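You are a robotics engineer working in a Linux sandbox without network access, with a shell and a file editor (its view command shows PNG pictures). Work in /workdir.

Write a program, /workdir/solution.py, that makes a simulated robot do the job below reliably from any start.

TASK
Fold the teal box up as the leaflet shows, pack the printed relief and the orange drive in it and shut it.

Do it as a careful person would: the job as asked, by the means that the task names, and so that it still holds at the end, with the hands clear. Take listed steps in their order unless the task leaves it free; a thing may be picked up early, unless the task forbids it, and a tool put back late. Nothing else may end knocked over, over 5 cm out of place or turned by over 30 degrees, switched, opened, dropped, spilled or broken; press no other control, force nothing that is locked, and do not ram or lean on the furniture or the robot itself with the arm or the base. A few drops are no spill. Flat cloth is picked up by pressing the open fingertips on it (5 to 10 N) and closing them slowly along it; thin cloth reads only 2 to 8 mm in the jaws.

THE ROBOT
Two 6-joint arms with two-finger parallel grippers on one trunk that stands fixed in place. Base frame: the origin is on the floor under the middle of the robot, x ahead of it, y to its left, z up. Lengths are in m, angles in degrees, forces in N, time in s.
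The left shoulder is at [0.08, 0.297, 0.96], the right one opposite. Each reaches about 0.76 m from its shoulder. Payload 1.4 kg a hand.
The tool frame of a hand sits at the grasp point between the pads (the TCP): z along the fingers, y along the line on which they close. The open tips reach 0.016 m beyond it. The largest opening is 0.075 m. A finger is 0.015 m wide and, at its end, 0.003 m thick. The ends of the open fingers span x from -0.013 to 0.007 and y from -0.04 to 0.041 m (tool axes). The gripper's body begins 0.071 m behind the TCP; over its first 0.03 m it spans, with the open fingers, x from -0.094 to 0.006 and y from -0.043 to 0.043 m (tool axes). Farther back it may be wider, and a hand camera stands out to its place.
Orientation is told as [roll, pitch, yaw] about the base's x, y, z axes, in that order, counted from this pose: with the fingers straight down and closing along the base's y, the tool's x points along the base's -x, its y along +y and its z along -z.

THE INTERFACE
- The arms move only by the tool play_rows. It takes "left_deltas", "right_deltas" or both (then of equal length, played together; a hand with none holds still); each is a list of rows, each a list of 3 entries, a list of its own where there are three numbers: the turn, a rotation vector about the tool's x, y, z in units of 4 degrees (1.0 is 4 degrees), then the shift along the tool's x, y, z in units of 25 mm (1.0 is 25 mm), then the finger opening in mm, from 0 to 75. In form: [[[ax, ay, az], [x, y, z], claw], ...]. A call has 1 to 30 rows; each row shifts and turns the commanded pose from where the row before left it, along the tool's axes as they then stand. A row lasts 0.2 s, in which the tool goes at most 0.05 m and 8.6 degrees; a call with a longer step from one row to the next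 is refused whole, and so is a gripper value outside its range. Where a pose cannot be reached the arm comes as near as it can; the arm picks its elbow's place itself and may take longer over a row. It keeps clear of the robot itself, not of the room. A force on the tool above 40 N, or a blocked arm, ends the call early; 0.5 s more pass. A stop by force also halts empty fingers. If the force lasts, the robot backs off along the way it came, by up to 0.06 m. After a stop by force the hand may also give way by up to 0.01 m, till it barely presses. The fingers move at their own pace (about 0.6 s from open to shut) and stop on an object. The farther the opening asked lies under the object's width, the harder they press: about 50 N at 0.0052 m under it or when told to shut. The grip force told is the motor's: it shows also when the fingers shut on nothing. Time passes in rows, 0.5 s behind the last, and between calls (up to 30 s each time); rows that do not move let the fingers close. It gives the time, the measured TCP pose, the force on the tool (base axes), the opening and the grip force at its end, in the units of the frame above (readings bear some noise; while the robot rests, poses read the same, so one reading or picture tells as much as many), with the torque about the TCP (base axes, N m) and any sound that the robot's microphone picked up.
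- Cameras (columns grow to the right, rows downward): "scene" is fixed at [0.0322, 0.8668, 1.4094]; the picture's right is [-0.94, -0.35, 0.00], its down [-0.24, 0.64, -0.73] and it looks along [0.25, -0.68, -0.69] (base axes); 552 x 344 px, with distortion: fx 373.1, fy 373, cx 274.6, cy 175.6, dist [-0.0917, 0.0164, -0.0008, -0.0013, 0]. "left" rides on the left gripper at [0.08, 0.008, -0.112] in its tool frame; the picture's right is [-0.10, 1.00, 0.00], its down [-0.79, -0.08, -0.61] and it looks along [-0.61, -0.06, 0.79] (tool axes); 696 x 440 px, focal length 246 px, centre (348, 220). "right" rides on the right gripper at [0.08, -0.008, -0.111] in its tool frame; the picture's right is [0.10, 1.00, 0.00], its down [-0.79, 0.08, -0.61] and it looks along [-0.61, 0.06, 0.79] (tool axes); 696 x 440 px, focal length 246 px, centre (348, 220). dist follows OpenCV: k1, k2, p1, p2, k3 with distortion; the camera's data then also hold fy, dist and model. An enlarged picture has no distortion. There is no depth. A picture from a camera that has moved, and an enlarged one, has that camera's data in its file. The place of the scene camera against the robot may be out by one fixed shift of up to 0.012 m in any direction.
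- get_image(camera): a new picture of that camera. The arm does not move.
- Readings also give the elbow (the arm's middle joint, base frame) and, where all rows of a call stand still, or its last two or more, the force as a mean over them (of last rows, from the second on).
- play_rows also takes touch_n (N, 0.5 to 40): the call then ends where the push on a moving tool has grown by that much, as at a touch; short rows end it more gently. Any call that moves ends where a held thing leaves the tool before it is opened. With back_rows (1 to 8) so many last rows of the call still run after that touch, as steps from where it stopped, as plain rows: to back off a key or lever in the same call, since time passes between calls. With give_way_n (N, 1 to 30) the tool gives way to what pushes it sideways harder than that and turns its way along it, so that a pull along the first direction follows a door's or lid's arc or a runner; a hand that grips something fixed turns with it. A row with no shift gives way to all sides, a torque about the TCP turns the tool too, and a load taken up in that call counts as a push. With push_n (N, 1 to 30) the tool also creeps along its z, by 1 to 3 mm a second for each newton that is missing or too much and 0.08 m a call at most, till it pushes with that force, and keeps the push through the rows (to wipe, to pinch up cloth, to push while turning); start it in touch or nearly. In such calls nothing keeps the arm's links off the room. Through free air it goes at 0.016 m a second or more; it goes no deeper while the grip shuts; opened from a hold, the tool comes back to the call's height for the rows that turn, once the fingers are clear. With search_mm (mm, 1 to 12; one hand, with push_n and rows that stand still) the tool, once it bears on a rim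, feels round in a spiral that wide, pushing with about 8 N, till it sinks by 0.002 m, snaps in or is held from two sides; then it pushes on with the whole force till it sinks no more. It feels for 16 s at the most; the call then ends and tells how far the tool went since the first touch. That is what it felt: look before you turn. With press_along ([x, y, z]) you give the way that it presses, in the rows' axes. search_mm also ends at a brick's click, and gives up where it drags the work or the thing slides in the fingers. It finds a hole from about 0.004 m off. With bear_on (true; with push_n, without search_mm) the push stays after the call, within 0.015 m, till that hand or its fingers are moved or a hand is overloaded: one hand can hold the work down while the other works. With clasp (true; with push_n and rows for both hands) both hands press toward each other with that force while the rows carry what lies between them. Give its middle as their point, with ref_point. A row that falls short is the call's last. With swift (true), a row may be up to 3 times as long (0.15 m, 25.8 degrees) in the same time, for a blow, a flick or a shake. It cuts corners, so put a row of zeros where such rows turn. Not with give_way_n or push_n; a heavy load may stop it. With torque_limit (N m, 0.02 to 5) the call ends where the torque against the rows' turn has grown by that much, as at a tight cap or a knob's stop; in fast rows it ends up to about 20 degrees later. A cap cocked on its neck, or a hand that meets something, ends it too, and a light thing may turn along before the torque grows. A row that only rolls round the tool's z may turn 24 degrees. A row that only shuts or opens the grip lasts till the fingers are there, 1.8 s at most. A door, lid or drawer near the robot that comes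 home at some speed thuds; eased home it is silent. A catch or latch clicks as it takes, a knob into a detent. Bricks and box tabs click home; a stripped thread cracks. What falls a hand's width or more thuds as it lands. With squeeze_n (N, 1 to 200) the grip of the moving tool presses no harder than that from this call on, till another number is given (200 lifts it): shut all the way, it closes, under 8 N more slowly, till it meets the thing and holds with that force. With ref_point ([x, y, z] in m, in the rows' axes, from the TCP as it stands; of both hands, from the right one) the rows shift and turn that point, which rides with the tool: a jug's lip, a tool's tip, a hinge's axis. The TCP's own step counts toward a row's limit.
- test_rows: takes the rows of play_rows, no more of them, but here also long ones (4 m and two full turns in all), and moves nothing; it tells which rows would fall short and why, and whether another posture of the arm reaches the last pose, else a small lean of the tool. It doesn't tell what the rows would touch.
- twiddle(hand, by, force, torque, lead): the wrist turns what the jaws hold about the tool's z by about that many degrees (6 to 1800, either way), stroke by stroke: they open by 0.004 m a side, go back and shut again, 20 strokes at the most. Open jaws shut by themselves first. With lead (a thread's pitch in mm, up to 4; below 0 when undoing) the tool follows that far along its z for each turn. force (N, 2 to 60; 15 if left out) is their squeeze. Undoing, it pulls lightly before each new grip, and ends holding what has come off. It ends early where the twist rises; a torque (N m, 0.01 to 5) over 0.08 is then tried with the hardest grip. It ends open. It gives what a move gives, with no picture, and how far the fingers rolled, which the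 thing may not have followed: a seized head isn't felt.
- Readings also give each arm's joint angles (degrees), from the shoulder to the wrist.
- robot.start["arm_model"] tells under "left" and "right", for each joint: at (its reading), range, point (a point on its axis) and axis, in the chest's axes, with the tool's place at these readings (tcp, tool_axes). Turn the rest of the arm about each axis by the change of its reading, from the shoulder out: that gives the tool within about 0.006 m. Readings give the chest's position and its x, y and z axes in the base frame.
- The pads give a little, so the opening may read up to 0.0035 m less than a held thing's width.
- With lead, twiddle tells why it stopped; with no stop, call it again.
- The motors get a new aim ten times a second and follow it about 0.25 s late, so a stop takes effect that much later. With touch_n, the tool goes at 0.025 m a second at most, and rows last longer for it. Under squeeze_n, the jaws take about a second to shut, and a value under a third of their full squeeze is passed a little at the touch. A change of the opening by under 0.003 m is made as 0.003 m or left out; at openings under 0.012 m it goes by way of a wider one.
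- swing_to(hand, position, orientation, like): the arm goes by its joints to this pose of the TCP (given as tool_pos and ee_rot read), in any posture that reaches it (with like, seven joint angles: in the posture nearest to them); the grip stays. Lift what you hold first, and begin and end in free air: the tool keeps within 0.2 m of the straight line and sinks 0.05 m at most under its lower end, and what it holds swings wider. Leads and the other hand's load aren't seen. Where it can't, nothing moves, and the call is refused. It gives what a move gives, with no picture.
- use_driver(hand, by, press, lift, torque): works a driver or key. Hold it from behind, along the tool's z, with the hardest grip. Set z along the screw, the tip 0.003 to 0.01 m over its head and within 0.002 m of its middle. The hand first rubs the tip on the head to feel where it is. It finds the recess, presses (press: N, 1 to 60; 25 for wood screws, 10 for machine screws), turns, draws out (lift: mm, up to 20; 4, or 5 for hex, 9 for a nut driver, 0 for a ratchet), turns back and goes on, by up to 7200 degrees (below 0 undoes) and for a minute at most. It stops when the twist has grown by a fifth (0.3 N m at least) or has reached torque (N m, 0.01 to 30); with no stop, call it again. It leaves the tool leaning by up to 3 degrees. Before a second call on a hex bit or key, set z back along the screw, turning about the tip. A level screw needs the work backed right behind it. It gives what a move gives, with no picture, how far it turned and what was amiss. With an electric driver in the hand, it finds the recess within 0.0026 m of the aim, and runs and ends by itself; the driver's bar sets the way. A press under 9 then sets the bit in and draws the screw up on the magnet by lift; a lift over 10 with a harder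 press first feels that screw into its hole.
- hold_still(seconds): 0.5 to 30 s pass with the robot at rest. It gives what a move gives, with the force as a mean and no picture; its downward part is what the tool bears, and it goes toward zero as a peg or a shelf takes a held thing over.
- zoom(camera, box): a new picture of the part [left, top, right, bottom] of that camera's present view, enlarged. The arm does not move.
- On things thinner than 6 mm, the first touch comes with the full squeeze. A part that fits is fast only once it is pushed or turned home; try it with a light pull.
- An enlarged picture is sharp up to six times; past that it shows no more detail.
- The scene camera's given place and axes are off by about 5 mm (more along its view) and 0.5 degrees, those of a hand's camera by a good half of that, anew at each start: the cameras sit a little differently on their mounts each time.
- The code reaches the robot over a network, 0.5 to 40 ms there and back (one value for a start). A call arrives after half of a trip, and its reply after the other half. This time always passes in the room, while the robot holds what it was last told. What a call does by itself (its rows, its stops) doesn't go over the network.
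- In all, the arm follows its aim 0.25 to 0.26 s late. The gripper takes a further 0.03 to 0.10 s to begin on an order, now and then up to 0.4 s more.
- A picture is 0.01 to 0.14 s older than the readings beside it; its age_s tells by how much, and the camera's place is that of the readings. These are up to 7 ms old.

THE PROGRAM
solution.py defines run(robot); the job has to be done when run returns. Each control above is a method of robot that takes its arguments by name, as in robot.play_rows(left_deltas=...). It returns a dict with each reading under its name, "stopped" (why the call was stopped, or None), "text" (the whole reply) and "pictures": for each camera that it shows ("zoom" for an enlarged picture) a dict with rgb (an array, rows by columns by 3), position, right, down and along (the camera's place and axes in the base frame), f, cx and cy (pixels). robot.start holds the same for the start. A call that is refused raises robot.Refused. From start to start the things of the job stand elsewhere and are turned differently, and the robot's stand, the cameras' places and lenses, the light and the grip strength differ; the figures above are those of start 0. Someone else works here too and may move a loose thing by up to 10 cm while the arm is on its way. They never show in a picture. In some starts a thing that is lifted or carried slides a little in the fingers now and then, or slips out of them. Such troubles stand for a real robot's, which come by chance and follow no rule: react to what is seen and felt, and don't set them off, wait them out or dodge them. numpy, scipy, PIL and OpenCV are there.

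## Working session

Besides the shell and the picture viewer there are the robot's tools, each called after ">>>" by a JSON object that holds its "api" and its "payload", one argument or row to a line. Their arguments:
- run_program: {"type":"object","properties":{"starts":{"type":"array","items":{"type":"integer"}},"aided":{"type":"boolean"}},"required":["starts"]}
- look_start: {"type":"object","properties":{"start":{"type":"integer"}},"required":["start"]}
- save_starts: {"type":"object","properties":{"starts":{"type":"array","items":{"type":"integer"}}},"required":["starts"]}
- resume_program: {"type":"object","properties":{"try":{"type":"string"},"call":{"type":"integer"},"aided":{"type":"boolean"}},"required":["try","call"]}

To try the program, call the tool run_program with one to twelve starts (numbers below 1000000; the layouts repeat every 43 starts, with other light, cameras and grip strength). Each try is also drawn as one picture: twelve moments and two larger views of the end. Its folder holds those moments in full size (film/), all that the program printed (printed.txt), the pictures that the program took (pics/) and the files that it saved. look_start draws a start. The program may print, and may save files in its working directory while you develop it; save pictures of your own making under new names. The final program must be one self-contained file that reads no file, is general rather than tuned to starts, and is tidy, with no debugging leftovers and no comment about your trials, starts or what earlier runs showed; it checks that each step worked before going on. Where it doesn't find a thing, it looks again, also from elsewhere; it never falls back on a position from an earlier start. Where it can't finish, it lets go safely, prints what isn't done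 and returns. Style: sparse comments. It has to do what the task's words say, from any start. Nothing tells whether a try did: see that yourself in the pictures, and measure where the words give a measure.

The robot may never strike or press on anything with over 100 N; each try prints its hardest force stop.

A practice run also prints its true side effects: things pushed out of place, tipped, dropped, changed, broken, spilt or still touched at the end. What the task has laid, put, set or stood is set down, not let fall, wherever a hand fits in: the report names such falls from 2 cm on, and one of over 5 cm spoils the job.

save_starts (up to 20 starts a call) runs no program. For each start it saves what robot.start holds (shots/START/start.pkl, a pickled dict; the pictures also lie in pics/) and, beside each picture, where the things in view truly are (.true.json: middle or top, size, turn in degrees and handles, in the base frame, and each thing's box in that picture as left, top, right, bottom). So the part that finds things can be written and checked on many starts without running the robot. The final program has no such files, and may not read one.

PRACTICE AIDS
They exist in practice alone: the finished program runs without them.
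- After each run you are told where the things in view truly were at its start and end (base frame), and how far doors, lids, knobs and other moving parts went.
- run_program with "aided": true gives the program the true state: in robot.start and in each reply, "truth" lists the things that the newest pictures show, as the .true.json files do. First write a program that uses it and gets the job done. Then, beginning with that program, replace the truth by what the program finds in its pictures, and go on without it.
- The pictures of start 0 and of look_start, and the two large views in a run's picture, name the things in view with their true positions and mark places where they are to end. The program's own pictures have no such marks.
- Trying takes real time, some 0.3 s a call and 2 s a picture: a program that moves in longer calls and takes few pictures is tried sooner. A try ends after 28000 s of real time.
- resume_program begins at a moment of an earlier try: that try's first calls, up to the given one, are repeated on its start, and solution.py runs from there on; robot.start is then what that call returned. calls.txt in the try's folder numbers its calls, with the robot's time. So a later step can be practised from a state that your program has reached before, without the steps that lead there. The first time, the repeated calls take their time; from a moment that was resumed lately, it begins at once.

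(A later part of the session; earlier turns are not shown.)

```bash
cd /workdir; ls; wc -l src/*.py dev.py mock2.py solution.py
```

```text
__pycache__
cal1.pkl
cal1.py
cal2.py
cal3.py
chk.sh
conv.py
core.py
dev.py
dev0.py
flatfit.py
geo0.py
hist.py
kin.py
maps.py
maps2.py
mock.py
mock2.py
mont.py
ov.py
p2.py
p3.py
pics
prim.py
rect0.py
runs
shots
solution.py
src
st
start0
t1.py
t2.py
t3.py
t4.py
t5.py
t6.py
tab.py
v
   92 src/a_geom.py
  252 src/b_vision.py
  225 src/c_arm.py
  122 src/d_eyes.py
  168 src/e_fold.py
   66 dev.py
   53 mock2.py
   59 solution.py
 1037 total
```

```bash
cd /workdir; cat src/a_geom.py src/c_arm.py
```

```text
"""Folds the teal mailer, packs the relief and the drive, and shuts it. Lengths are in mm."""
import cv2
import numpy as np
from numpy.linalg import inv, norm
from scipy.ndimage import map_coordinates
from scipy.optimize import least_squares
from scipy.spatial.transform import Rotation

TABLE = 740.0
X, Y, Z = np.eye(3)


class Trouble(Exception):
    pass


def sin(a):
    return np.sin(np.radians(a))


def cos(a):
    return np.cos(np.radians(a))


def atan2(y, x):
    return np.degrees(np.arctan2(y, x))


def wrap(a, period=360):
    return (a + period / 2) % period - period / 2


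def unit(v):
    return np.asarray(v, float) / norm(v)


def rot(axis, a):
    x, y, z = axis
    K = np.array([[0, -z, y], [z, 0, -x], [-y, x, 0]])
    return np.eye(3) + sin(a) * K + (1 - cos(a)) * K @ K


def rotvec(R):
    return Rotation.from_matrix(R).as_rotvec(degrees=True)


def pose(p=(0, 0, 0), R=np.eye(3)):
    T = np.eye(4)
    T[:3, :3], T[:3, 3] = R, p
    return T


def shift(x):
    return pose(x[:3], Rotation.from_rotvec(x[3:], degrees=True).as_matrix())


def unshift(T):
    return np.r_[T[:3, 3], rotvec(T[:3, :3])]


def apply(T, P):
    return np.asarray(P, float) @ T[:3, :3].T + T[:3, 3]


def mix(A, B, t):
    turn = shift(np.r_[0, 0, 0, t * rotvec(A[:3, :3].T @ B[:3, :3])])[:3, :3]
    return pose(A[:3, 3] + t * (B[:3, 3] - A[:3, 3]), A[:3, :3] @ turn)


def planar(x, y, yaw):
    return pose([x, y, TABLE], rot(Z, yaw))


def flat(T):
    return np.array([T[0, 3], T[1, 3], atan2(T[1, 0], T[0, 0])])


def raised(T, h):
    return pose(T[:3, 3] + h * Z, T[:3, :3])


def rpy(r, p, y):
    return rot(Z, y) @ rot(Y, p) @ rot(X, r) @ np.diag([-1.0, 1, -1])


def frame(z, x):
    y = unit(np.cross(z, x))
    return np.c_[np.cross(y, unit(z)), y, unit(z)]


def sample(image, px, fill=0.0):
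    return map_coordinates(image, [px[..., 1], px[..., 0]], order=1, cval=fill)
from b_vision import *


class Stopped(Trouble):
    pass


def aim(T, gap=None, force=(0, 0, 0), off=0):
    """A waypoint for the fingertips' middle, with a force to exert `off` along the closing line."""
    force = np.asarray(force, float)
    return T, gap, np.r_[force, np.cross(off * T[:3, 1], force)]


class Arm:
    """Kinematics of one soft arm. Forces are exerted by commanding the joints' spring deflection."""
    JOINTS = [0, 1, 3, 4, 5, 6]
    STIFF = np.radians([80e3, 80e3, 80e3, 10e3, 10e3, 10e3])
    SAG = np.array([0, 65, 80, 280, 350, 0]) * 1e-6
    PLAY = np.array([0.14, 0.02, 0.02, 0.04, 0.07, 0.08])
    LAG = np.array([0.13, 0.35, 0.3, 0.22, 0.2, 0.22])
    MASS = np.array([1.3, 0.9, 0.45, 0.35, 0.7])
    TIP = pose([0, 0, 16])

    def __init__(self, start, hand):
        model = start['arm_model'][hand]
        chest = pose(1000 * np.array(start['chest position']), np.array(start['chest axes']).T)
        self.hand, self.side = hand, 1 if hand == 'left' else -1
        self.zero, self.limits = np.array(model['at'])[self.JOINTS], np.array(model['range'], float)[self.JOINTS].T
        self.pivots = apply(chest, 1000 * np.array(model['point'])[self.JOINTS])
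        self.axes = np.array([unit(chest[:3, :3] @ model['axis'][j]) for j in self.JOINTS])
        tool = Rotation.from_matrix(chest[:3, :3] @ np.array(model['tool_axes']).T).as_matrix()
        self.home = pose(apply(chest, 1000 * np.array(model['tcp'])), tool)
        self.error, self.base, self.fix = np.zeros(12), np.eye(4), np.eye(4)
        self.q, self.way = self.zero.copy(), np.zeros(6)
        self.read(start)
        self.mount = inv(self.chain(self.q)[0]) @ Picture(start['pictures'][hand]).T
        self.gap = min(self.opening, 75)
        self.adopt()

    def chain(self, q):
        R, t, pivots, axes = np.eye(3), np.zeros(3), [], []
        for p, axis, angle in zip(self.pivots, self.axes, q - self.zero):
            pivots.append(R @ p + t)
            axes.append(R @ axis)
            turn = rot(axis, angle)
            t, R = t + R @ (p - turn @ p), R @ turn
        return pose(t, R) @ self.home, np.array(pivots), np.array(axes)

    def inverse(self, T, q):
        for _ in range(50):
            F, P, A = self.chain(q)
            miss = np.r_[T[:3, 3] - F[:3, 3], 3.5 * rotvec(T[:3, :3] @ F[:3, :3].T)]
            if norm(miss) < 0.01:
                break
            J = np.vstack([np.radians(np.cross(A, F[:3, 3] - P)).T, 3.5 * A.T])
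            d = np.linalg.solve(J.T @ J + 0.003 * np.eye(6), J.T @ miss)
            last, q = q, np.clip(q + d * min(1, 23 / np.abs(d).max()), *self.limits)
            if np.abs(q - last).max() < 1e-3:
                break
        return q, norm(miss)

    def read(self, reply):
        T = pose(1000 * np.array(reply[self.hand + '_tool_pos']), rpy(*reply[self.hand + '_ee_rot']))
        q = self.inverse(T, np.array(reply[self.hand + '_joint angles'])[self.JOINTS])[0]
        self.way, self.q = np.clip(self.way + (q - self.q) / 0.2, -1, 1), q
        self.force = np.array(reply[self.hand + '_wrist_force'])
        self.opening, self.grip = 1000 * reply[self.hand + '_finger_gap'], reply[self.hand + '_grip_force']

    def adopt(self):
        """Takes the measured posture as the commanded one."""
        self.sent, self.meant = self.q.copy(), self.q.copy()
        self.wrench, self.trim = np.zeros(6), np.zeros(6)
        self.goal = self.tip(self.meant)

    def weight(self, q):
        T, P, A = self.chain(q)
        centres = np.vstack([(P[1:5] + P[2:6]) / 2, P[5] + 40 * T[:3, 2]])
        moment = np.cumsum((centres * self.MASS[:, None])[::-1], 0)[::-1]
        lever = moment - np.cumsum(self.MASS[::-1])[::-1, None] * P[1:]
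        return np.r_[0, (np.cross(lever, -9.81 * Z) * A[1:]).sum(1)]

    def bent(self):
        """The present posture with the links' give and the joints' play."""
        d = self.sent - self.q
        load = self.STIFF * np.sign(d) * np.maximum(np.abs(d) - self.LAG, 0)
        return self.q + self.SAG * (self.weight(self.q) - load) - self.PLAY * self.way

    def tip(self, q=None):
        q = self.bent() if q is None else q + self.SAG * self.weight(q)
        return self.fix @ self.base @ self.chain(q + self.error[:6])[0] @ self.TIP

    def eye(self, q=None, error=None):
        q, error = self.bent() if q is None else q, self.error if error is None else error
        return self.base @ self.chain(q + error[:6])[0] @ self.mount @ shift(error[6:])

    def joints(self, T, near):
        q, miss = self.inverse(inv(self.fix @ self.base) @ T @ inv(self.TIP), near)
        return q - self.error[:6] - self.SAG * self.weight(q), miss

    def bearing(self, p):
        return atan2(*(p - self.pivots[0])[1::-1])

    def bias(self, q, wrench):
        F, P, A = self.chain(q)
        J = np.cross(A, (F @ self.TIP)[:3, 3] - P)
        bias = (J @ wrench[:3] + A @ wrench[3:]) * (1 / self.STIFF + self.SAG)
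        return bias * min(1, 103 / (norm(np.radians(bias) @ J) + 1e-9))

    def posture(self, T, wrench=np.zeros(6)):
        """Joint angles for a pose, and their margin to the limits and the trunk (below zero if out of reach)."""
        turn = self.zero[0] + self.axes[0, 2] * (self.bearing(T[:3, 3]) - self.bearing(self.home[:3, 3]))
        for roll in (0, -85, 85):
            q, miss = self.joints(T, np.array([turn, 55, 80, 35, 90, roll]))
            if miss < 0.1:
                sent = q + self.bias(q, wrench)
                wrist = min(self.chain(k)[1][3:, 0].min() for k in (q, sent))
                return q, min(*(sent - self.limits[0]), *(self.limits[1] - sent), q[2] - 28, wrist - 228)
        return q, -miss

    def margin(self, *points):
        return min(self.posture(*(p[::2] if isinstance(p, tuple) else (p,)))[1] for p in points)

    def command(self, T, gap, wrench):
        """Joint command for a waypoint, with a lead against the joints' friction."""
        q, miss = self.joints(T, self.meant)
        if miss > 12:
            raise Stopped('the %s hand cannot reach there' % self.hand)
        if np.abs(q - self.meant).max() > 1e-3:
            self.trim = (self.LAG + self.PLAY) * np.tanh((q - self.meant) / 0.15)
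        self.meant, self.goal, self.gap, self.wrench = q, T, gap, wrench
        return np.r_[np.clip(q + self.trim + self.bias(q, wrench), *self.limits), gap]

    def step(self, q0, q1):
        return unshift(inv(self.chain(q0[:6])[0]) @ self.chain(q1[:6])[0])

    def miss(self):
        return (self.tip() - self.goal)[:3, 3]


class Mover:
    """Plays waypoints on the robot and keeps the arms' state."""

    def __init__(self, robot):
        self.robot = robot
        self.left, self.right = self.arms = Arm(robot.start, 'left'), Arm(robot.start, 'right')

    def other(self, arm):
        return self.right if arm is self.left else self.left

    def call(self, name, **arguments):
        try:
            reply = getattr(self.robot, name)(**arguments)
        except self.robot.Refused as refusal:
            raise Stopped('a call was refused: %s' % refusal)
        if 'left_tool_pos' in reply:
            for arm in self.arms:
                arm.read(reply)
        return reply

    def hold(self, seconds):
        self.call('hold_still', seconds=seconds)

    def send(self, plans, **options):
        """Turns joint commands into rows that keep within the limits of a row."""
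        rows, ends = {arm: [] for arm in plans}, {arm: [] for arm in plans}
        last = {arm: np.r_[arm.sent, plan[0][6]] for arm, plan in plans.items()}
        for commands in zip(*plans.values()):
            steps = [arm.step(last[arm], c) for arm, c in zip(plans, commands)]
            n = int(max(max(norm(s[:3]) / 46, norm(s[3:]) / 8) for s in steps)) + 1
            for arm, c in zip(plans, commands):
                for q in np.linspace(last[arm], c, n + 1)[1:]:
                    s = arm.step(last[arm], q)
                    rows[arm].append([(s[3:] / 4).tolist(), (s[:3] / 25).tolist(), float(np.clip(q[6], 0, 75))])
                    ends[arm].append(q[:6])
                    last[arm] = q
        for i in range(0, len(rows[arm]), 30):
            for arm in plans:
                arm.sent = ends[arm][i:i + 30][-1]
            reply = self.call('play_rows', **{arm.hand + '_deltas': rows[arm][i:i + 30] for arm in plans}, **options)
            if reply.get('stopped') or 'out of reach' in reply.get('text', ''):
                for arm in plans:
                    arm.adopt()
                raise Stopped('a move was cut short: %s' % (reply.get('stopped') or 'out of reach'))

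    def go(self, arm, *way, pace=35, **options):
        """Moves along straight lines through the waypoints, at most `pace` mm a row."""
        plan = []
        for point in way:
            T, gap, wrench = point if isinstance(point, tuple) else aim(point)
            T0, gap0, wrench0 = arm.goal, arm.gap, arm.wrench
            gap = gap0 if gap is None else gap
            d = unshift(inv(T0) @ T)
            n = int(max(norm(d[:3]) / pace, norm(d[3:]) / 7, norm((wrench - wrench0)[:3]) / 5) - 1e-6) + 1
            for t in np.arange(1, n + 1) / n:
                plan.append(arm.command(mix(T0, T, t), gap0 + t * (gap - gap0), wrench0 + t * (wrench - wrench0)))
        self.send({arm: plan}, **options)

    def travel(self, arm, point, gap=None):
        """Goes to a pose by the joints, never lower than the lower end."""
        T, gap = point[:2] if isinstance(point, tuple) else (point, gap)
        q0, q1 = arm.meant, arm.posture(T)[0]
        fine = [arm.tip(q) for q in np.linspace(q0, q1, int(np.abs(q1 - q0).max() / 1.5) + 2)]
        floor, way = min(fine[0][2, 3], T[2, 3]), [fine[0]]
        for P, after in zip(fine[1:], fine[2:]):
            d = unshift(inv(way[-1]) @ after)
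            if norm(d[:3]) > 38 or norm(d[3:]) > 6.9:
                way.append(raised(P, max(floor - P[2, 3], 0)))
        self.go(arm, *[aim(P, gap) for P in way[1:] + [T]], pace=44)
        self.resync(arm)

    def resync(self, arm):
        """In free air: mends the record of the command where a stop has changed it."""
        if np.abs(arm.q + arm.LAG * arm.way - arm.sent).max() > 1.3:
            goal, gap = arm.goal, arm.gap
            arm.adopt()
            arm.sent = arm.q + arm.LAG * arm.way
            self.go(arm, aim(goal, gap))

    def settle(self, arm, within=1.5):
        """In free air: trims the command until the tips are where they should be."""
        self.resync(arm)
        for _ in range(2):
            if norm(arm.miss()) > within:
                arm.trim = np.clip(arm.trim + 0.8 * (arm.meant - arm.q + arm.PLAY * arm.way), -1.1, 1.1)
                self.send({arm: [np.r_[np.clip(arm.meant + arm.trim, *arm.limits), arm.gap]]})
```

```bash
cd /workdir; cat src/b_vision.py src/d_eyes.py
```

```text
from a_geom import *


class Picture:
    """An undistorted picture with its colour classes. Pixels count from the first pixel's middle."""

    def __init__(self, data):
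        self.f = np.array([data['f'], data.get('fy', data['f'])])
        self.c = np.array([data['cx'], data['cy']]) - 0.5
        rgb = np.ascontiguousarray(data['rgb'])
        if data.get('dist') is not None:
            K = np.array([[self.f[0], 0, self.c[0]], [0, self.f[1], self.c[1]], [0, 0, 1]])
            rgb = cv2.undistort(rgb, K, np.array(data['dist'], float))
        axes = np.array([data['right'], data['down'], data['along']]).T
        self.T = pose(1000 * np.array(data['position']), Rotation.from_matrix(axes).as_matrix())
        self.rgb = rgb
        r, g, b = cv2.split(cv2.GaussianBlur(rgb.astype('f4'), (0, 0), 0.5))
        self.level = 0.5 * (g + b) - 0.72 * r
        self.teal = np.clip((np.minimum(g, 1.25 * b) - r) / (g + r + 20) / 0.16 - 0.45, 0, 1)
        grey = (self.teal < 0.5) & (r - b < 0.12 * (r + b) + 6) & (r < 105)
        robot = cv2.morphologyEx(grey.astype('u1'), cv2.MORPH_OPEN, np.ones((5, 5), 'u1'))
        self.clear = 1 - cv2.dilate(robot, np.ones((3, 3), 'u1')).astype('f4')

    def project(self, T, P):
        Q = (P - T[:3, 3]) @ T[:3, :3]
        return Q[..., :2] / np.maximum(Q[..., 2:], 1) * self.f + self.c

    def rays(self, T, px):
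        d = (np.asarray(px, float) - self.c) / self.f
        return np.concatenate([d, np.ones_like(d[..., :1])], -1) @ T[:3, :3].T

    def lift(self, T, px, z):
        d = self.rays(T, px)
        return T[:3, 3] + d * (z - T[2, 3]) / np.minimum(d[..., 2:], -1e-3)

    def inside(self, px, margin=3):
        return ((px > margin) & (px < np.array(self.teal.shape[::-1]) - 1 - margin)).all(-1)


def both(half):
    return half + [(-u, v) for u, v in half[::-1]]


def blank():
    """Panels in the box's frame (u to the right, v to the lid): parent, hinge, its way out, outlines."""
    panels = {
        'base': (None, (0, 0), (0, 1), [both([(81.5, -86.6), (81.5, 86.7)])]),
        'front': ('base', (0, -86.6), (0, -1), [both([(82.2, -129.5), (82.2, -86.6)])]),
        'top': ('front', (0, -129.5), (0, -1), [both([(78.4, -136.3), (78.4, -129.5)])]),
        'inner': ('top', (0, -136.3), (0, -1), [both([(75.4, -176.6), (78.2, -136.3)])] + [
            [(s * u, v) for u, v in ((27.5, -176.6), (29, -179.5), (60, -179.5), (61.5, -176.6))] for s in (1, -1)]),
        'back': ('base', (0, 86.7), (0, 1), [both([(81, 86.7), (81, 129.7)])]),
        'lid': ('back', (0, 129.7), (0, 1), [both([(77.1, 129.7), (77.1, 292.5)])]),
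        'flap': ('lid', (0, 292.5), (0, 1), [both([(71, 292.5), (60, 324.5)])])}
    for s, k in ((1, '+'), (-1, '-')):
        for name, parent, (u, v), (du, dv), outline in (
                ('side', 'base', (81.5, 0), (1, 0), [(81.5, -83.2), (123.3, -83.2), (123.3, 83.2), (81.5, 83.2)]),
                ('front ear', 'side' + k, (0, -83.2), (0, -1),
                 [(84, -83.2), (121.6, -83.2), (121.6, -121), (112, -138.4), (84, -138.4)]),
                ('back ear', 'side' + k, (0, 83.2), (0, 1),
                 [(84, 83.2), (121.6, 83.2), (121.6, 113), (112, 132.4), (84, 132.4)]),
                ('wing', 'lid', (77.1, 0), (1, 0),
                 [(77.1, 135), (86, 138), (97, 148), (105, 160), (110.6, 172), (110.6, 270), (77.1, 283)])):
            panels[name + k] = (parent, (s * u, v), (s * du, dv), [[(s * a, b) for a, b in outline]])
    return panels


class Card:
    """The mailer as convex plates on hinges."""
    PANELS = blank()
    NAMES = list(PANELS)

    def __init__(self):
        plates = [(i, np.array(o, float)) for i, p in enumerate(self.PANELS.values()) for o in p[3]]
        self.owner = np.array([i for i, _ in plates])
        self.planes = np.tile([0, 0, 1, -1e3], (len(plates), 9, 1))
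        self.cut = np.zeros((len(plates), 9), bool)
        edges = []
        for j, (i, o) in enumerate(plates):
            self.planes[j, :2] = [0, 0, 1, -3], [0, 0, -1, 0]
            for k, (a, b) in enumerate(zip(o, np.roll(o, -1, 0)), 2):
                t = unit(b - a)
                n = np.array([t[1], -t[0]])
                n *= np.sign(n @ (a - o.mean(0)))
                self.planes[j, k] = [*n, 0, -n @ a]
                beyond = tuple((a + b) / 2 + 0.3 * n)
                self.cut[j, k] = all(cv2.pointPolygonTest(p.astype('f4'), beyond, False) < 0 for _, p in plates)
                edges += [(*(a + t * d), z, *t, 0, i, self.cut[j, k])
                          for d in np.arange(3, norm(b - a) - 2, 4) for z in (0, 3)]
        edges = np.array(edges)
        self.points, self.along = edges[:, :3], edges[:, 3:6]
        self.panel, self.sharp = edges[:, 6].astype(int), edges[:, 7] > 0

    def frames(self, angles):
        out = {None: np.eye(4)}
        for name, (parent, at, way, _) in self.PANELS.items():
            R, p = rot((way[1], -way[0], 0), angles.get(name, 0)), np.array([*at, 1.5])
            out[name] = out[parent] @ pose(p - R @ p, R)
        return np.array([out[name] for name in self.NAMES])

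    def branch(self, names):
        """Tells which panels move with these hinges."""
        moved = set(names)
        for name, panel in self.PANELS.items():
            if panel[0] in moved:
                moved.add(name)
        return np.array([name in moved for name in self.NAMES])

    def place(self, F, index):
        G = F[self.panel[index]]
        return np.einsum('nij,nj->ni', G[:, :3, :3], self.points[index]) + G[:, :3, 3]

    def cast(self, F, eye, rays, panels=None):
        """Depth of the first hit along each ray, and whether a teal face shows there."""
        depth, teal = np.full(len(rays), np.inf, 'f4'), np.zeros(len(rays), bool)
        rays = rays.T.astype('f4')
        for planes, cut, i in zip(self.planes, self.cut, self.owner):
            if panels is None or panels[i]:
                planes = planes @ inv(F[i])
                slope = planes[:, :3].astype('f4') @ rays + np.float32(1e-9)
                t = -(planes @ np.r_[eye, 1]).astype('f4')[:, None] / slope
                enter = np.where(slope < 0, t, -1)
                near = enter.max(0)
                hit = (near > 0) & (near < np.where(slope > 0, t, np.inf).min(0)) & (near < depth)
                depth[hit], teal[hit] = near[hit], ~cut[enter[:, hit].argmax(0)]
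        return depth, teal

    def contour(self, pic, T, F):
        """The edge points where teal should end in the picture, and the normals out of the teal."""
        P = self.place(F, slice(None))
        px = pic.project(T, P)
        index = np.where(pic.inside(px) & ((P - T[:3, 3]) @ T[:3, 2] > 30))[0]
        px = px[index]
        along = np.einsum('nij,nj->ni', F[self.panel[index], :3, :3], self.along[index])
        t = pic.project(T, P[index] + along) - px
        n = t[:, ::-1] * [1, -1] / (norm(t, axis=1)[:, None] + 1e-9)
        probes = px + np.array([-2, -0.12, 0.12, 2])[:, None, None] * n
        teal = self.cast(F, T[:3, 3], pic.rays(T, probes).reshape(-1, 3))[1].reshape(4, -1)
        keep = (teal[0] == teal[1]) & (teal[1] != teal[2]) & (teal[2] == teal[3])
        return index[keep], px[keep], (n * np.where(teal[1], 1, -1)[:, None])[keep]

    def slide(self, pic, T, angles, unsure, span):
        """Coarse search for the box's place on the table."""
        F = self.frames(angles)
        index, _, n = self.contour(pic, T, F)
        use = np.where(~self.branch(unsure)[self.panel[index]])[0]
        use = use[::len(use) // 220 + 1]
        P, n = self.place(F, index[use]), n[use]
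        teal = cv2.GaussianBlur(pic.teal, (0, 0), 1.3)
        steps = np.arange(-span, span + 0.1, 2.5)
        grid = np.stack(np.meshgrid(steps, steps, [0.0]), -1).reshape(-1, 1, 3)
        best = (-np.inf, T)
        for yaw in np.arange(-(span // 5), span // 5 + 1) * 1.25:
            px = pic.project(T, P @ rot(Z, yaw).T + grid)
            step = sample(teal, px - 2.2 * n) - sample(teal, px + 2.2 * n)
            score = (step * sample(pic.clear, px + 2.2 * n)).sum(1) - 0.02 * (norm(grid[:, 0], axis=1) + 3 * abs(yaw))
            if score.max() > best[0]:
                best = (score.max(), inv(pose(grid[score.argmax(), 0], rot(Z, yaw))) @ T)
        return best[1]

    def scan(self, pic, T, angles, options):
        """Picks the set of hinge angles that paints the picture best."""
        moving = self.branch(options[0])
        frames = [self.frames({**angles, **option}) for option in options]
        region = np.zeros(pic.teal.shape, 'u1')
        for F in frames:
            px = pic.project(T, self.place(F, moving[self.panel]))
            cv2.fillConvexPoly(region, cv2.convexHull(np.clip(px, -2000, 2000).astype('i4')), 1)
        rows, cols = np.nonzero(region * (pic.clear > 0))
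        pick = np.random.default_rng(0).permutation(len(rows))[:7000]
        rows, cols = rows[pick], cols[pick]
        rays, seen = pic.rays(T, np.c_[cols, rows]), pic.teal[rows, cols]
        depth, teal = self.cast(frames[0], T[:3, 3], rays, ~moving)
        costs = []
        for F in frames:
            d, t = self.cast(F, T[:3, 3], rays, moving)
            costs.append(np.abs(np.where(d < depth, t, teal) - seen).sum())
        return options[int(np.argmin(costs))]

    def search(self, pic, T, yaws):
        """The likeliest places of the flat blank in a picture, best first."""
        cell, corner = 5.0, np.array([-100, -600])
        rows, cols = np.mgrid[:300, :230]
        px = pic.project(T, np.dstack([corner[0] + cell * cols, corner[1] + cell * rows, 0 * rows + TABLE]))
        seen = sample((2 * pic.teal - 1) * pic.clear, px).astype('f4')
        found = []
        for yaw in yaws:
            shape = np.zeros((151, 151), 'u1')
            for outline in (o for panel in self.PANELS.values() for o in panel[3]):
                cv2.fillConvexPoly(shape, np.int32(16 * (outline @ rot(Z, yaw)[:2, :2].T / cell + 75)), 1, shift=4)
            pattern = 2 * shape.astype('f4') - cv2.dilate(shape, np.ones((11, 11), 'u1'))
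            _, score, _, at = cv2.minMaxLoc(cv2.filter2D(seen, -1, pattern, borderType=cv2.BORDER_CONSTANT))
            found.append((score / shape.sum(), *(corner + cell * np.array(at)), yaw))
        found.sort(reverse=True)
        rivals = [f for f in found if abs(wrap(f[3] - found[0][3])) > 150]
        return [planar(*f[1:]) for f in found[:1] + rivals[:1] if f[0] > 0.1]

    def edges(self, pic, px, n, reach):
        s = np.arange(-reach - 2, reach + 2.1, 0.5)
        line = px[:, None] + s[:, None] * n[:, None]
        level, teal, clear = sample(pic.level, line), sample(pic.teal, line), sample(pic.clear, line)
        slope = level[:, 2:-4] + level[:, 1:-5] - level[:, 4:-2] - level[:, 5:-1]
        middle, low = slope[:, 1:-1], np.minimum(teal[:, 6:-2], teal[:, 8:])
        peak = (middle >= slope[:, :-2]) & (middle >= slope[:, 2:]) & (middle > 10)
        peak &= (teal[:, :-8] > 0.7) & (low < 0.45) & (clear[:, 8:] > 0.9) & (clear[:, 4:-4] > 0.9)
        i = np.where(peak, np.abs(s[4:-4]), 99).argmin(1)
        k = np.arange(len(px))
        a, b, c = slope[k, i], slope[k, i + 1], slope[k, i + 2]
        offset = s[4:-4][i] + 0.25 * (a - c) / np.minimum(a - 2 * b + c, -1e-3)
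        return px + offset[:, None] * n, peak.any(1), clear[:, len(s) // 2 - 4:len(s) // 2 + 5].min(1) > 0.9

    def refine(self, pic, T, angles, loose, reaches, spread=(20, 20, 3, 1, 1, 5)):
        """Fits the camera's place T in the box's frame and the loose hinges to the teal edges."""
        names, angles = list(loose), dict(angles)
        prior = 1 / np.r_[spread, [loose[k] for k in names]] ** 2
        total = np.zeros(len(prior))
        for reach in reaches:
            F = self.frames(angles)
            index, px, n = self.contour(pic, T, F)
            found, ok, clear = self.edges(pic, px, n, reach)
            index, px, n, found = index[ok], px[ok], n[ok], found[ok]
            P = self.place(F, index)
            moved = [pic.project(shift(0.01 * e) @ T, P) for e in np.eye(6)]
            moved += [pic.project(T, self.place(self.frames({**angles, k: angles.get(k, 0) + 0.01}), index)) for k in names]
            J = np.array([((m - px) * n).sum(1) / 0.01 for m in moved]).T
            r0, x = ((px - found) * n).sum(1), np.zeros(len(prior))
            for _ in range(4):
                r = r0 + J @ x
                w = np.where(self.sharp[index], 1, 0.2) / (1 + (r / (0.25 * reach)) ** 2)
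                H = J.T @ (J * w[:, None])
                x = -np.linalg.solve(H + np.diag(prior), J.T @ (w * r0) + prior * total)
            total += x
            T = shift(x[:6]) @ T
            angles.update({k: angles.get(k, 0) + d for k, d in zip(names, x[6:])})
        good = np.abs(r0 + J @ x) < 1
        sd = np.sqrt(np.diag(inv(H + np.diag(prior))))
        return dict(T=T, angles=angles, count=good.sum(), share=good.sum() / max(clear.sum(), 1), H=H[:6, :6],
                    sd=dict(zip(names, sd[6:])), spread=sd[:6])

    def track(self, pic, T, angles, scans=(), span=15, slack=2.5):
        """scans: lists of options for the hinges that may have moved far."""
        unsure = [k for options in scans for k in options[0]]
        T = self.slide(pic, T, angles, unsure, span)
        loose = {k: slack for k in angles}
        if scans:
            T = self.refine(pic, T, angles, {**loose, **{k: 20 for k in unsure}}, (4, 3))['T']
            for options in scans:
                angles = {**angles, **self.scan(pic, T, angles, options)}
        return self.refine(pic, T, angles, {**loose, **{k: 5 for k in unsure}}, (6, 4, 3, 2, 2))


CARD = Card()
from c_arm import *


class Watcher(Mover):
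    """Keeps the box's place and hinge angles up to date from the hand cameras."""

    def __init__(self, robot):
        super().__init__(robot)
        self.box, self.angles = None, {}

    def picture(self, camera):
        return Picture(self.call('get_image', camera=camera)['pictures'][camera])

    def look(self, arm, *scans, span=15):
        """Each scan is (hinge, low, high) or a list of options for hinges that may have moved far."""
        scans = [[{s[0]: a} for a in np.arange(s[1], s[2] + 1, 3)] if isinstance(s, tuple) else s for s in scans]
        for wider in (0, 25):
            pic = self.picture(arm.hand)
            eye = arm.eye()
            fit = CARD.track(pic, inv(self.box) @ eye, self.angles, scans, span + wider)
            if fit['count'] >= 35 and fit['share'] >= 0.55:
                break
        else:
            raise Trouble('the box is not where it was expected')
        seen = eye @ inv(fit['T'])
        self.box = planar(*flat(seen))
        arm.fix = self.box @ inv(seen)
        arm.goal = arm.tip(arm.meant)
        self.angles = {k: max(a, 0) for k, a in fit['angles'].items()}
        return fit

    def facing(self, arm, p, lean=0, turn=0, roll=0):
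        """A pose with the fingers down at p, leaning away from the arm's foot."""
        return pose(p, rot(Z, arm.bearing(p)) @ rpy(roll, -lean, 0) @ rot(Z, turn))

    def park(self, arm):
        self.travel(arm, self.facing(arm, np.array([290, 430 * arm.side, TABLE + 190])), 75)

    def sight(self, arm, yaws, pic=None):
        """Finds the flat blank anywhere in this hand's picture."""
        pic = pic or self.picture(arm.hand)
        fits = [CARD.refine(pic, inv(B) @ arm.eye(), {}, {}, (16, 12, 9, 6, 4, 3, 2, 2), (40, 40, 30, 5, 5, 8))
                for B in CARD.search(pic, arm.eye(), yaws)]
        return max((f for f in fits if f['count'] > 70 and f['share'] > 0.7), key=lambda f: f['count'], default=None)

    def find_box(self):
        arm = self.left
        yaws, spots = np.arange(-180, 180, 4), [(420, 220), (330, 30), (340, 360), (340, 190)]
        fit = self.sight(arm, yaws, Picture(self.robot.start['pictures'][arm.hand]))
        while not fit:
            if not spots:
                raise Trouble('the flat box is not to be seen')
            self.travel(arm, pose([*spots.pop(), TABLE + 260], rpy(0, -8, 0)), 75)
            fit = self.sight(arm, yaws)
        self.box = planar(*flat(arm.eye() @ inv(fit['T'])))
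        return [(arm.bent(), fit)]

    def calibrate(self, arm, views):
        """Finds the arm's joint and camera errors from views of the flat blank."""
        spots = apply(self.box, [[0, v, 0] for v in range(-60, 200, 20)])
        spot = spots[norm(spots[:, :2] - [380, 170 * arm.side], axis=1).argmin()]
        foot, known = arm.pivots[0] * [1, 1, 0], self.box
        out = unit(spot * [1, 1, 0] - foot)
        for back, height, lean, turn, roll in ((50, 150, 8, 0, 0), (120, 160, 5, 55, 0), (80, 105, 20, 20, -25),
                                               (80, 105, 20, -20, 25), (120, 125, 12, -55, 0)):
            for r in np.arange(min((spot - foot) @ out - back, 370 / max(out[0], 0.8)), 150, -10):
                T = self.facing(arm, foot + r * out + (TABLE + height) * Z, lean, turn, roll)
                if arm.margin(T) > 6:
                    self.travel(arm, T, 75)
                    fit = self.sight(arm, flat(self.box)[2] + np.arange(-12, 13, 3))
                    if fit:
                        views.append((arm.bent(), fit))
                        known = self.adjust(arm, views, known)
                    break
        if len(views) < 3:
            raise Trouble('the %s hand cannot see the box' % arm.hand)
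        if arm is self.left:
            self.box = planar(*flat(known))
        arm.base = self.box @ inv(known)
        arm.goal = arm.tip(arm.meant)

    def adjust(self, arm, views, box):
        """Fits the arm's errors and the box's place, as this arm would read it, to the views."""
        spread = np.array([1, 1, 1, 2.5, 2.5, 2.5, 2, 2, 3, 0.25, 0.25, 0.25, 99, 99, 3, 0.4, 0.4, 99])
        level = planar(*flat(box))
        roots = [np.linalg.cholesky(fit['H'] + 1e-6 * np.eye(6)).T / np.sqrt(fit['count']) / 0.2 for _, fit in views]

        def residuals(x):
            into = inv(level @ shift(x[12:]))
            misfit = [root @ unshift(into @ arm.eye(q, x[:12]) @ inv(fit['T'])) for root, (q, fit) in zip(roots, views)]
            return np.r_[np.ravel(misfit), x / spread]

        x = least_squares(residuals, np.r_[arm.error, np.zeros(6)], loss='soft_l1', f_scale=3).x
        arm.error = x[:12]
        arm.goal = arm.tip(arm.meant)
        return level @ shift(x[12:])

    def angle(self, *names):
        return sum(self.angles.get(name, 0) for name in names)


class Crease:
    """Hand poses in the plane across a crease: s runs outward from it, z up from the table."""

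    def __init__(self, job, arm, at, way, flip=None):
        self.job, self.arm, self.origin, self.way = job, arm, np.r_[at, 0.0], np.r_[way, 0.0]
        self.flip, self.lean = flip, 0

    def tips(self, s, z, roll, gap, force=(0, 0), outer=False, shut=None):
        """Puts the inner (or outer) fingertip at s, z; a positive roll lifts the outer one."""
        across = self.way * cos(roll) + Z * sin(roll)
        R = frame(self.way * sin(roll) - Z * cos(roll), self.flip * np.cross(Z, self.way)) @ rot(Y, -self.lean)
        half = -gap / 2 if outer else gap / 2
        T = self.job.box @ pose(self.origin + s * self.way + z * Z + half * across, R)
        push = self.job.box[:3, :3] @ (force[0] * self.way + force[1] * Z)
        return aim(T, gap if shut is None else shut, push, -half * np.sign(R[:, 1] @ across))

    def where(self):
        """Measured (s, z) of the inner and the outer fingertip."""
        T = inv(self.job.box) @ self.arm.tip()
        half = T[:3, 1] * np.sign(T[:3, 1] @ self.way) * self.arm.opening / 2
        return (T[:3, 3] - self.origin + [-half, half]) @ np.c_[self.way, Z]
```

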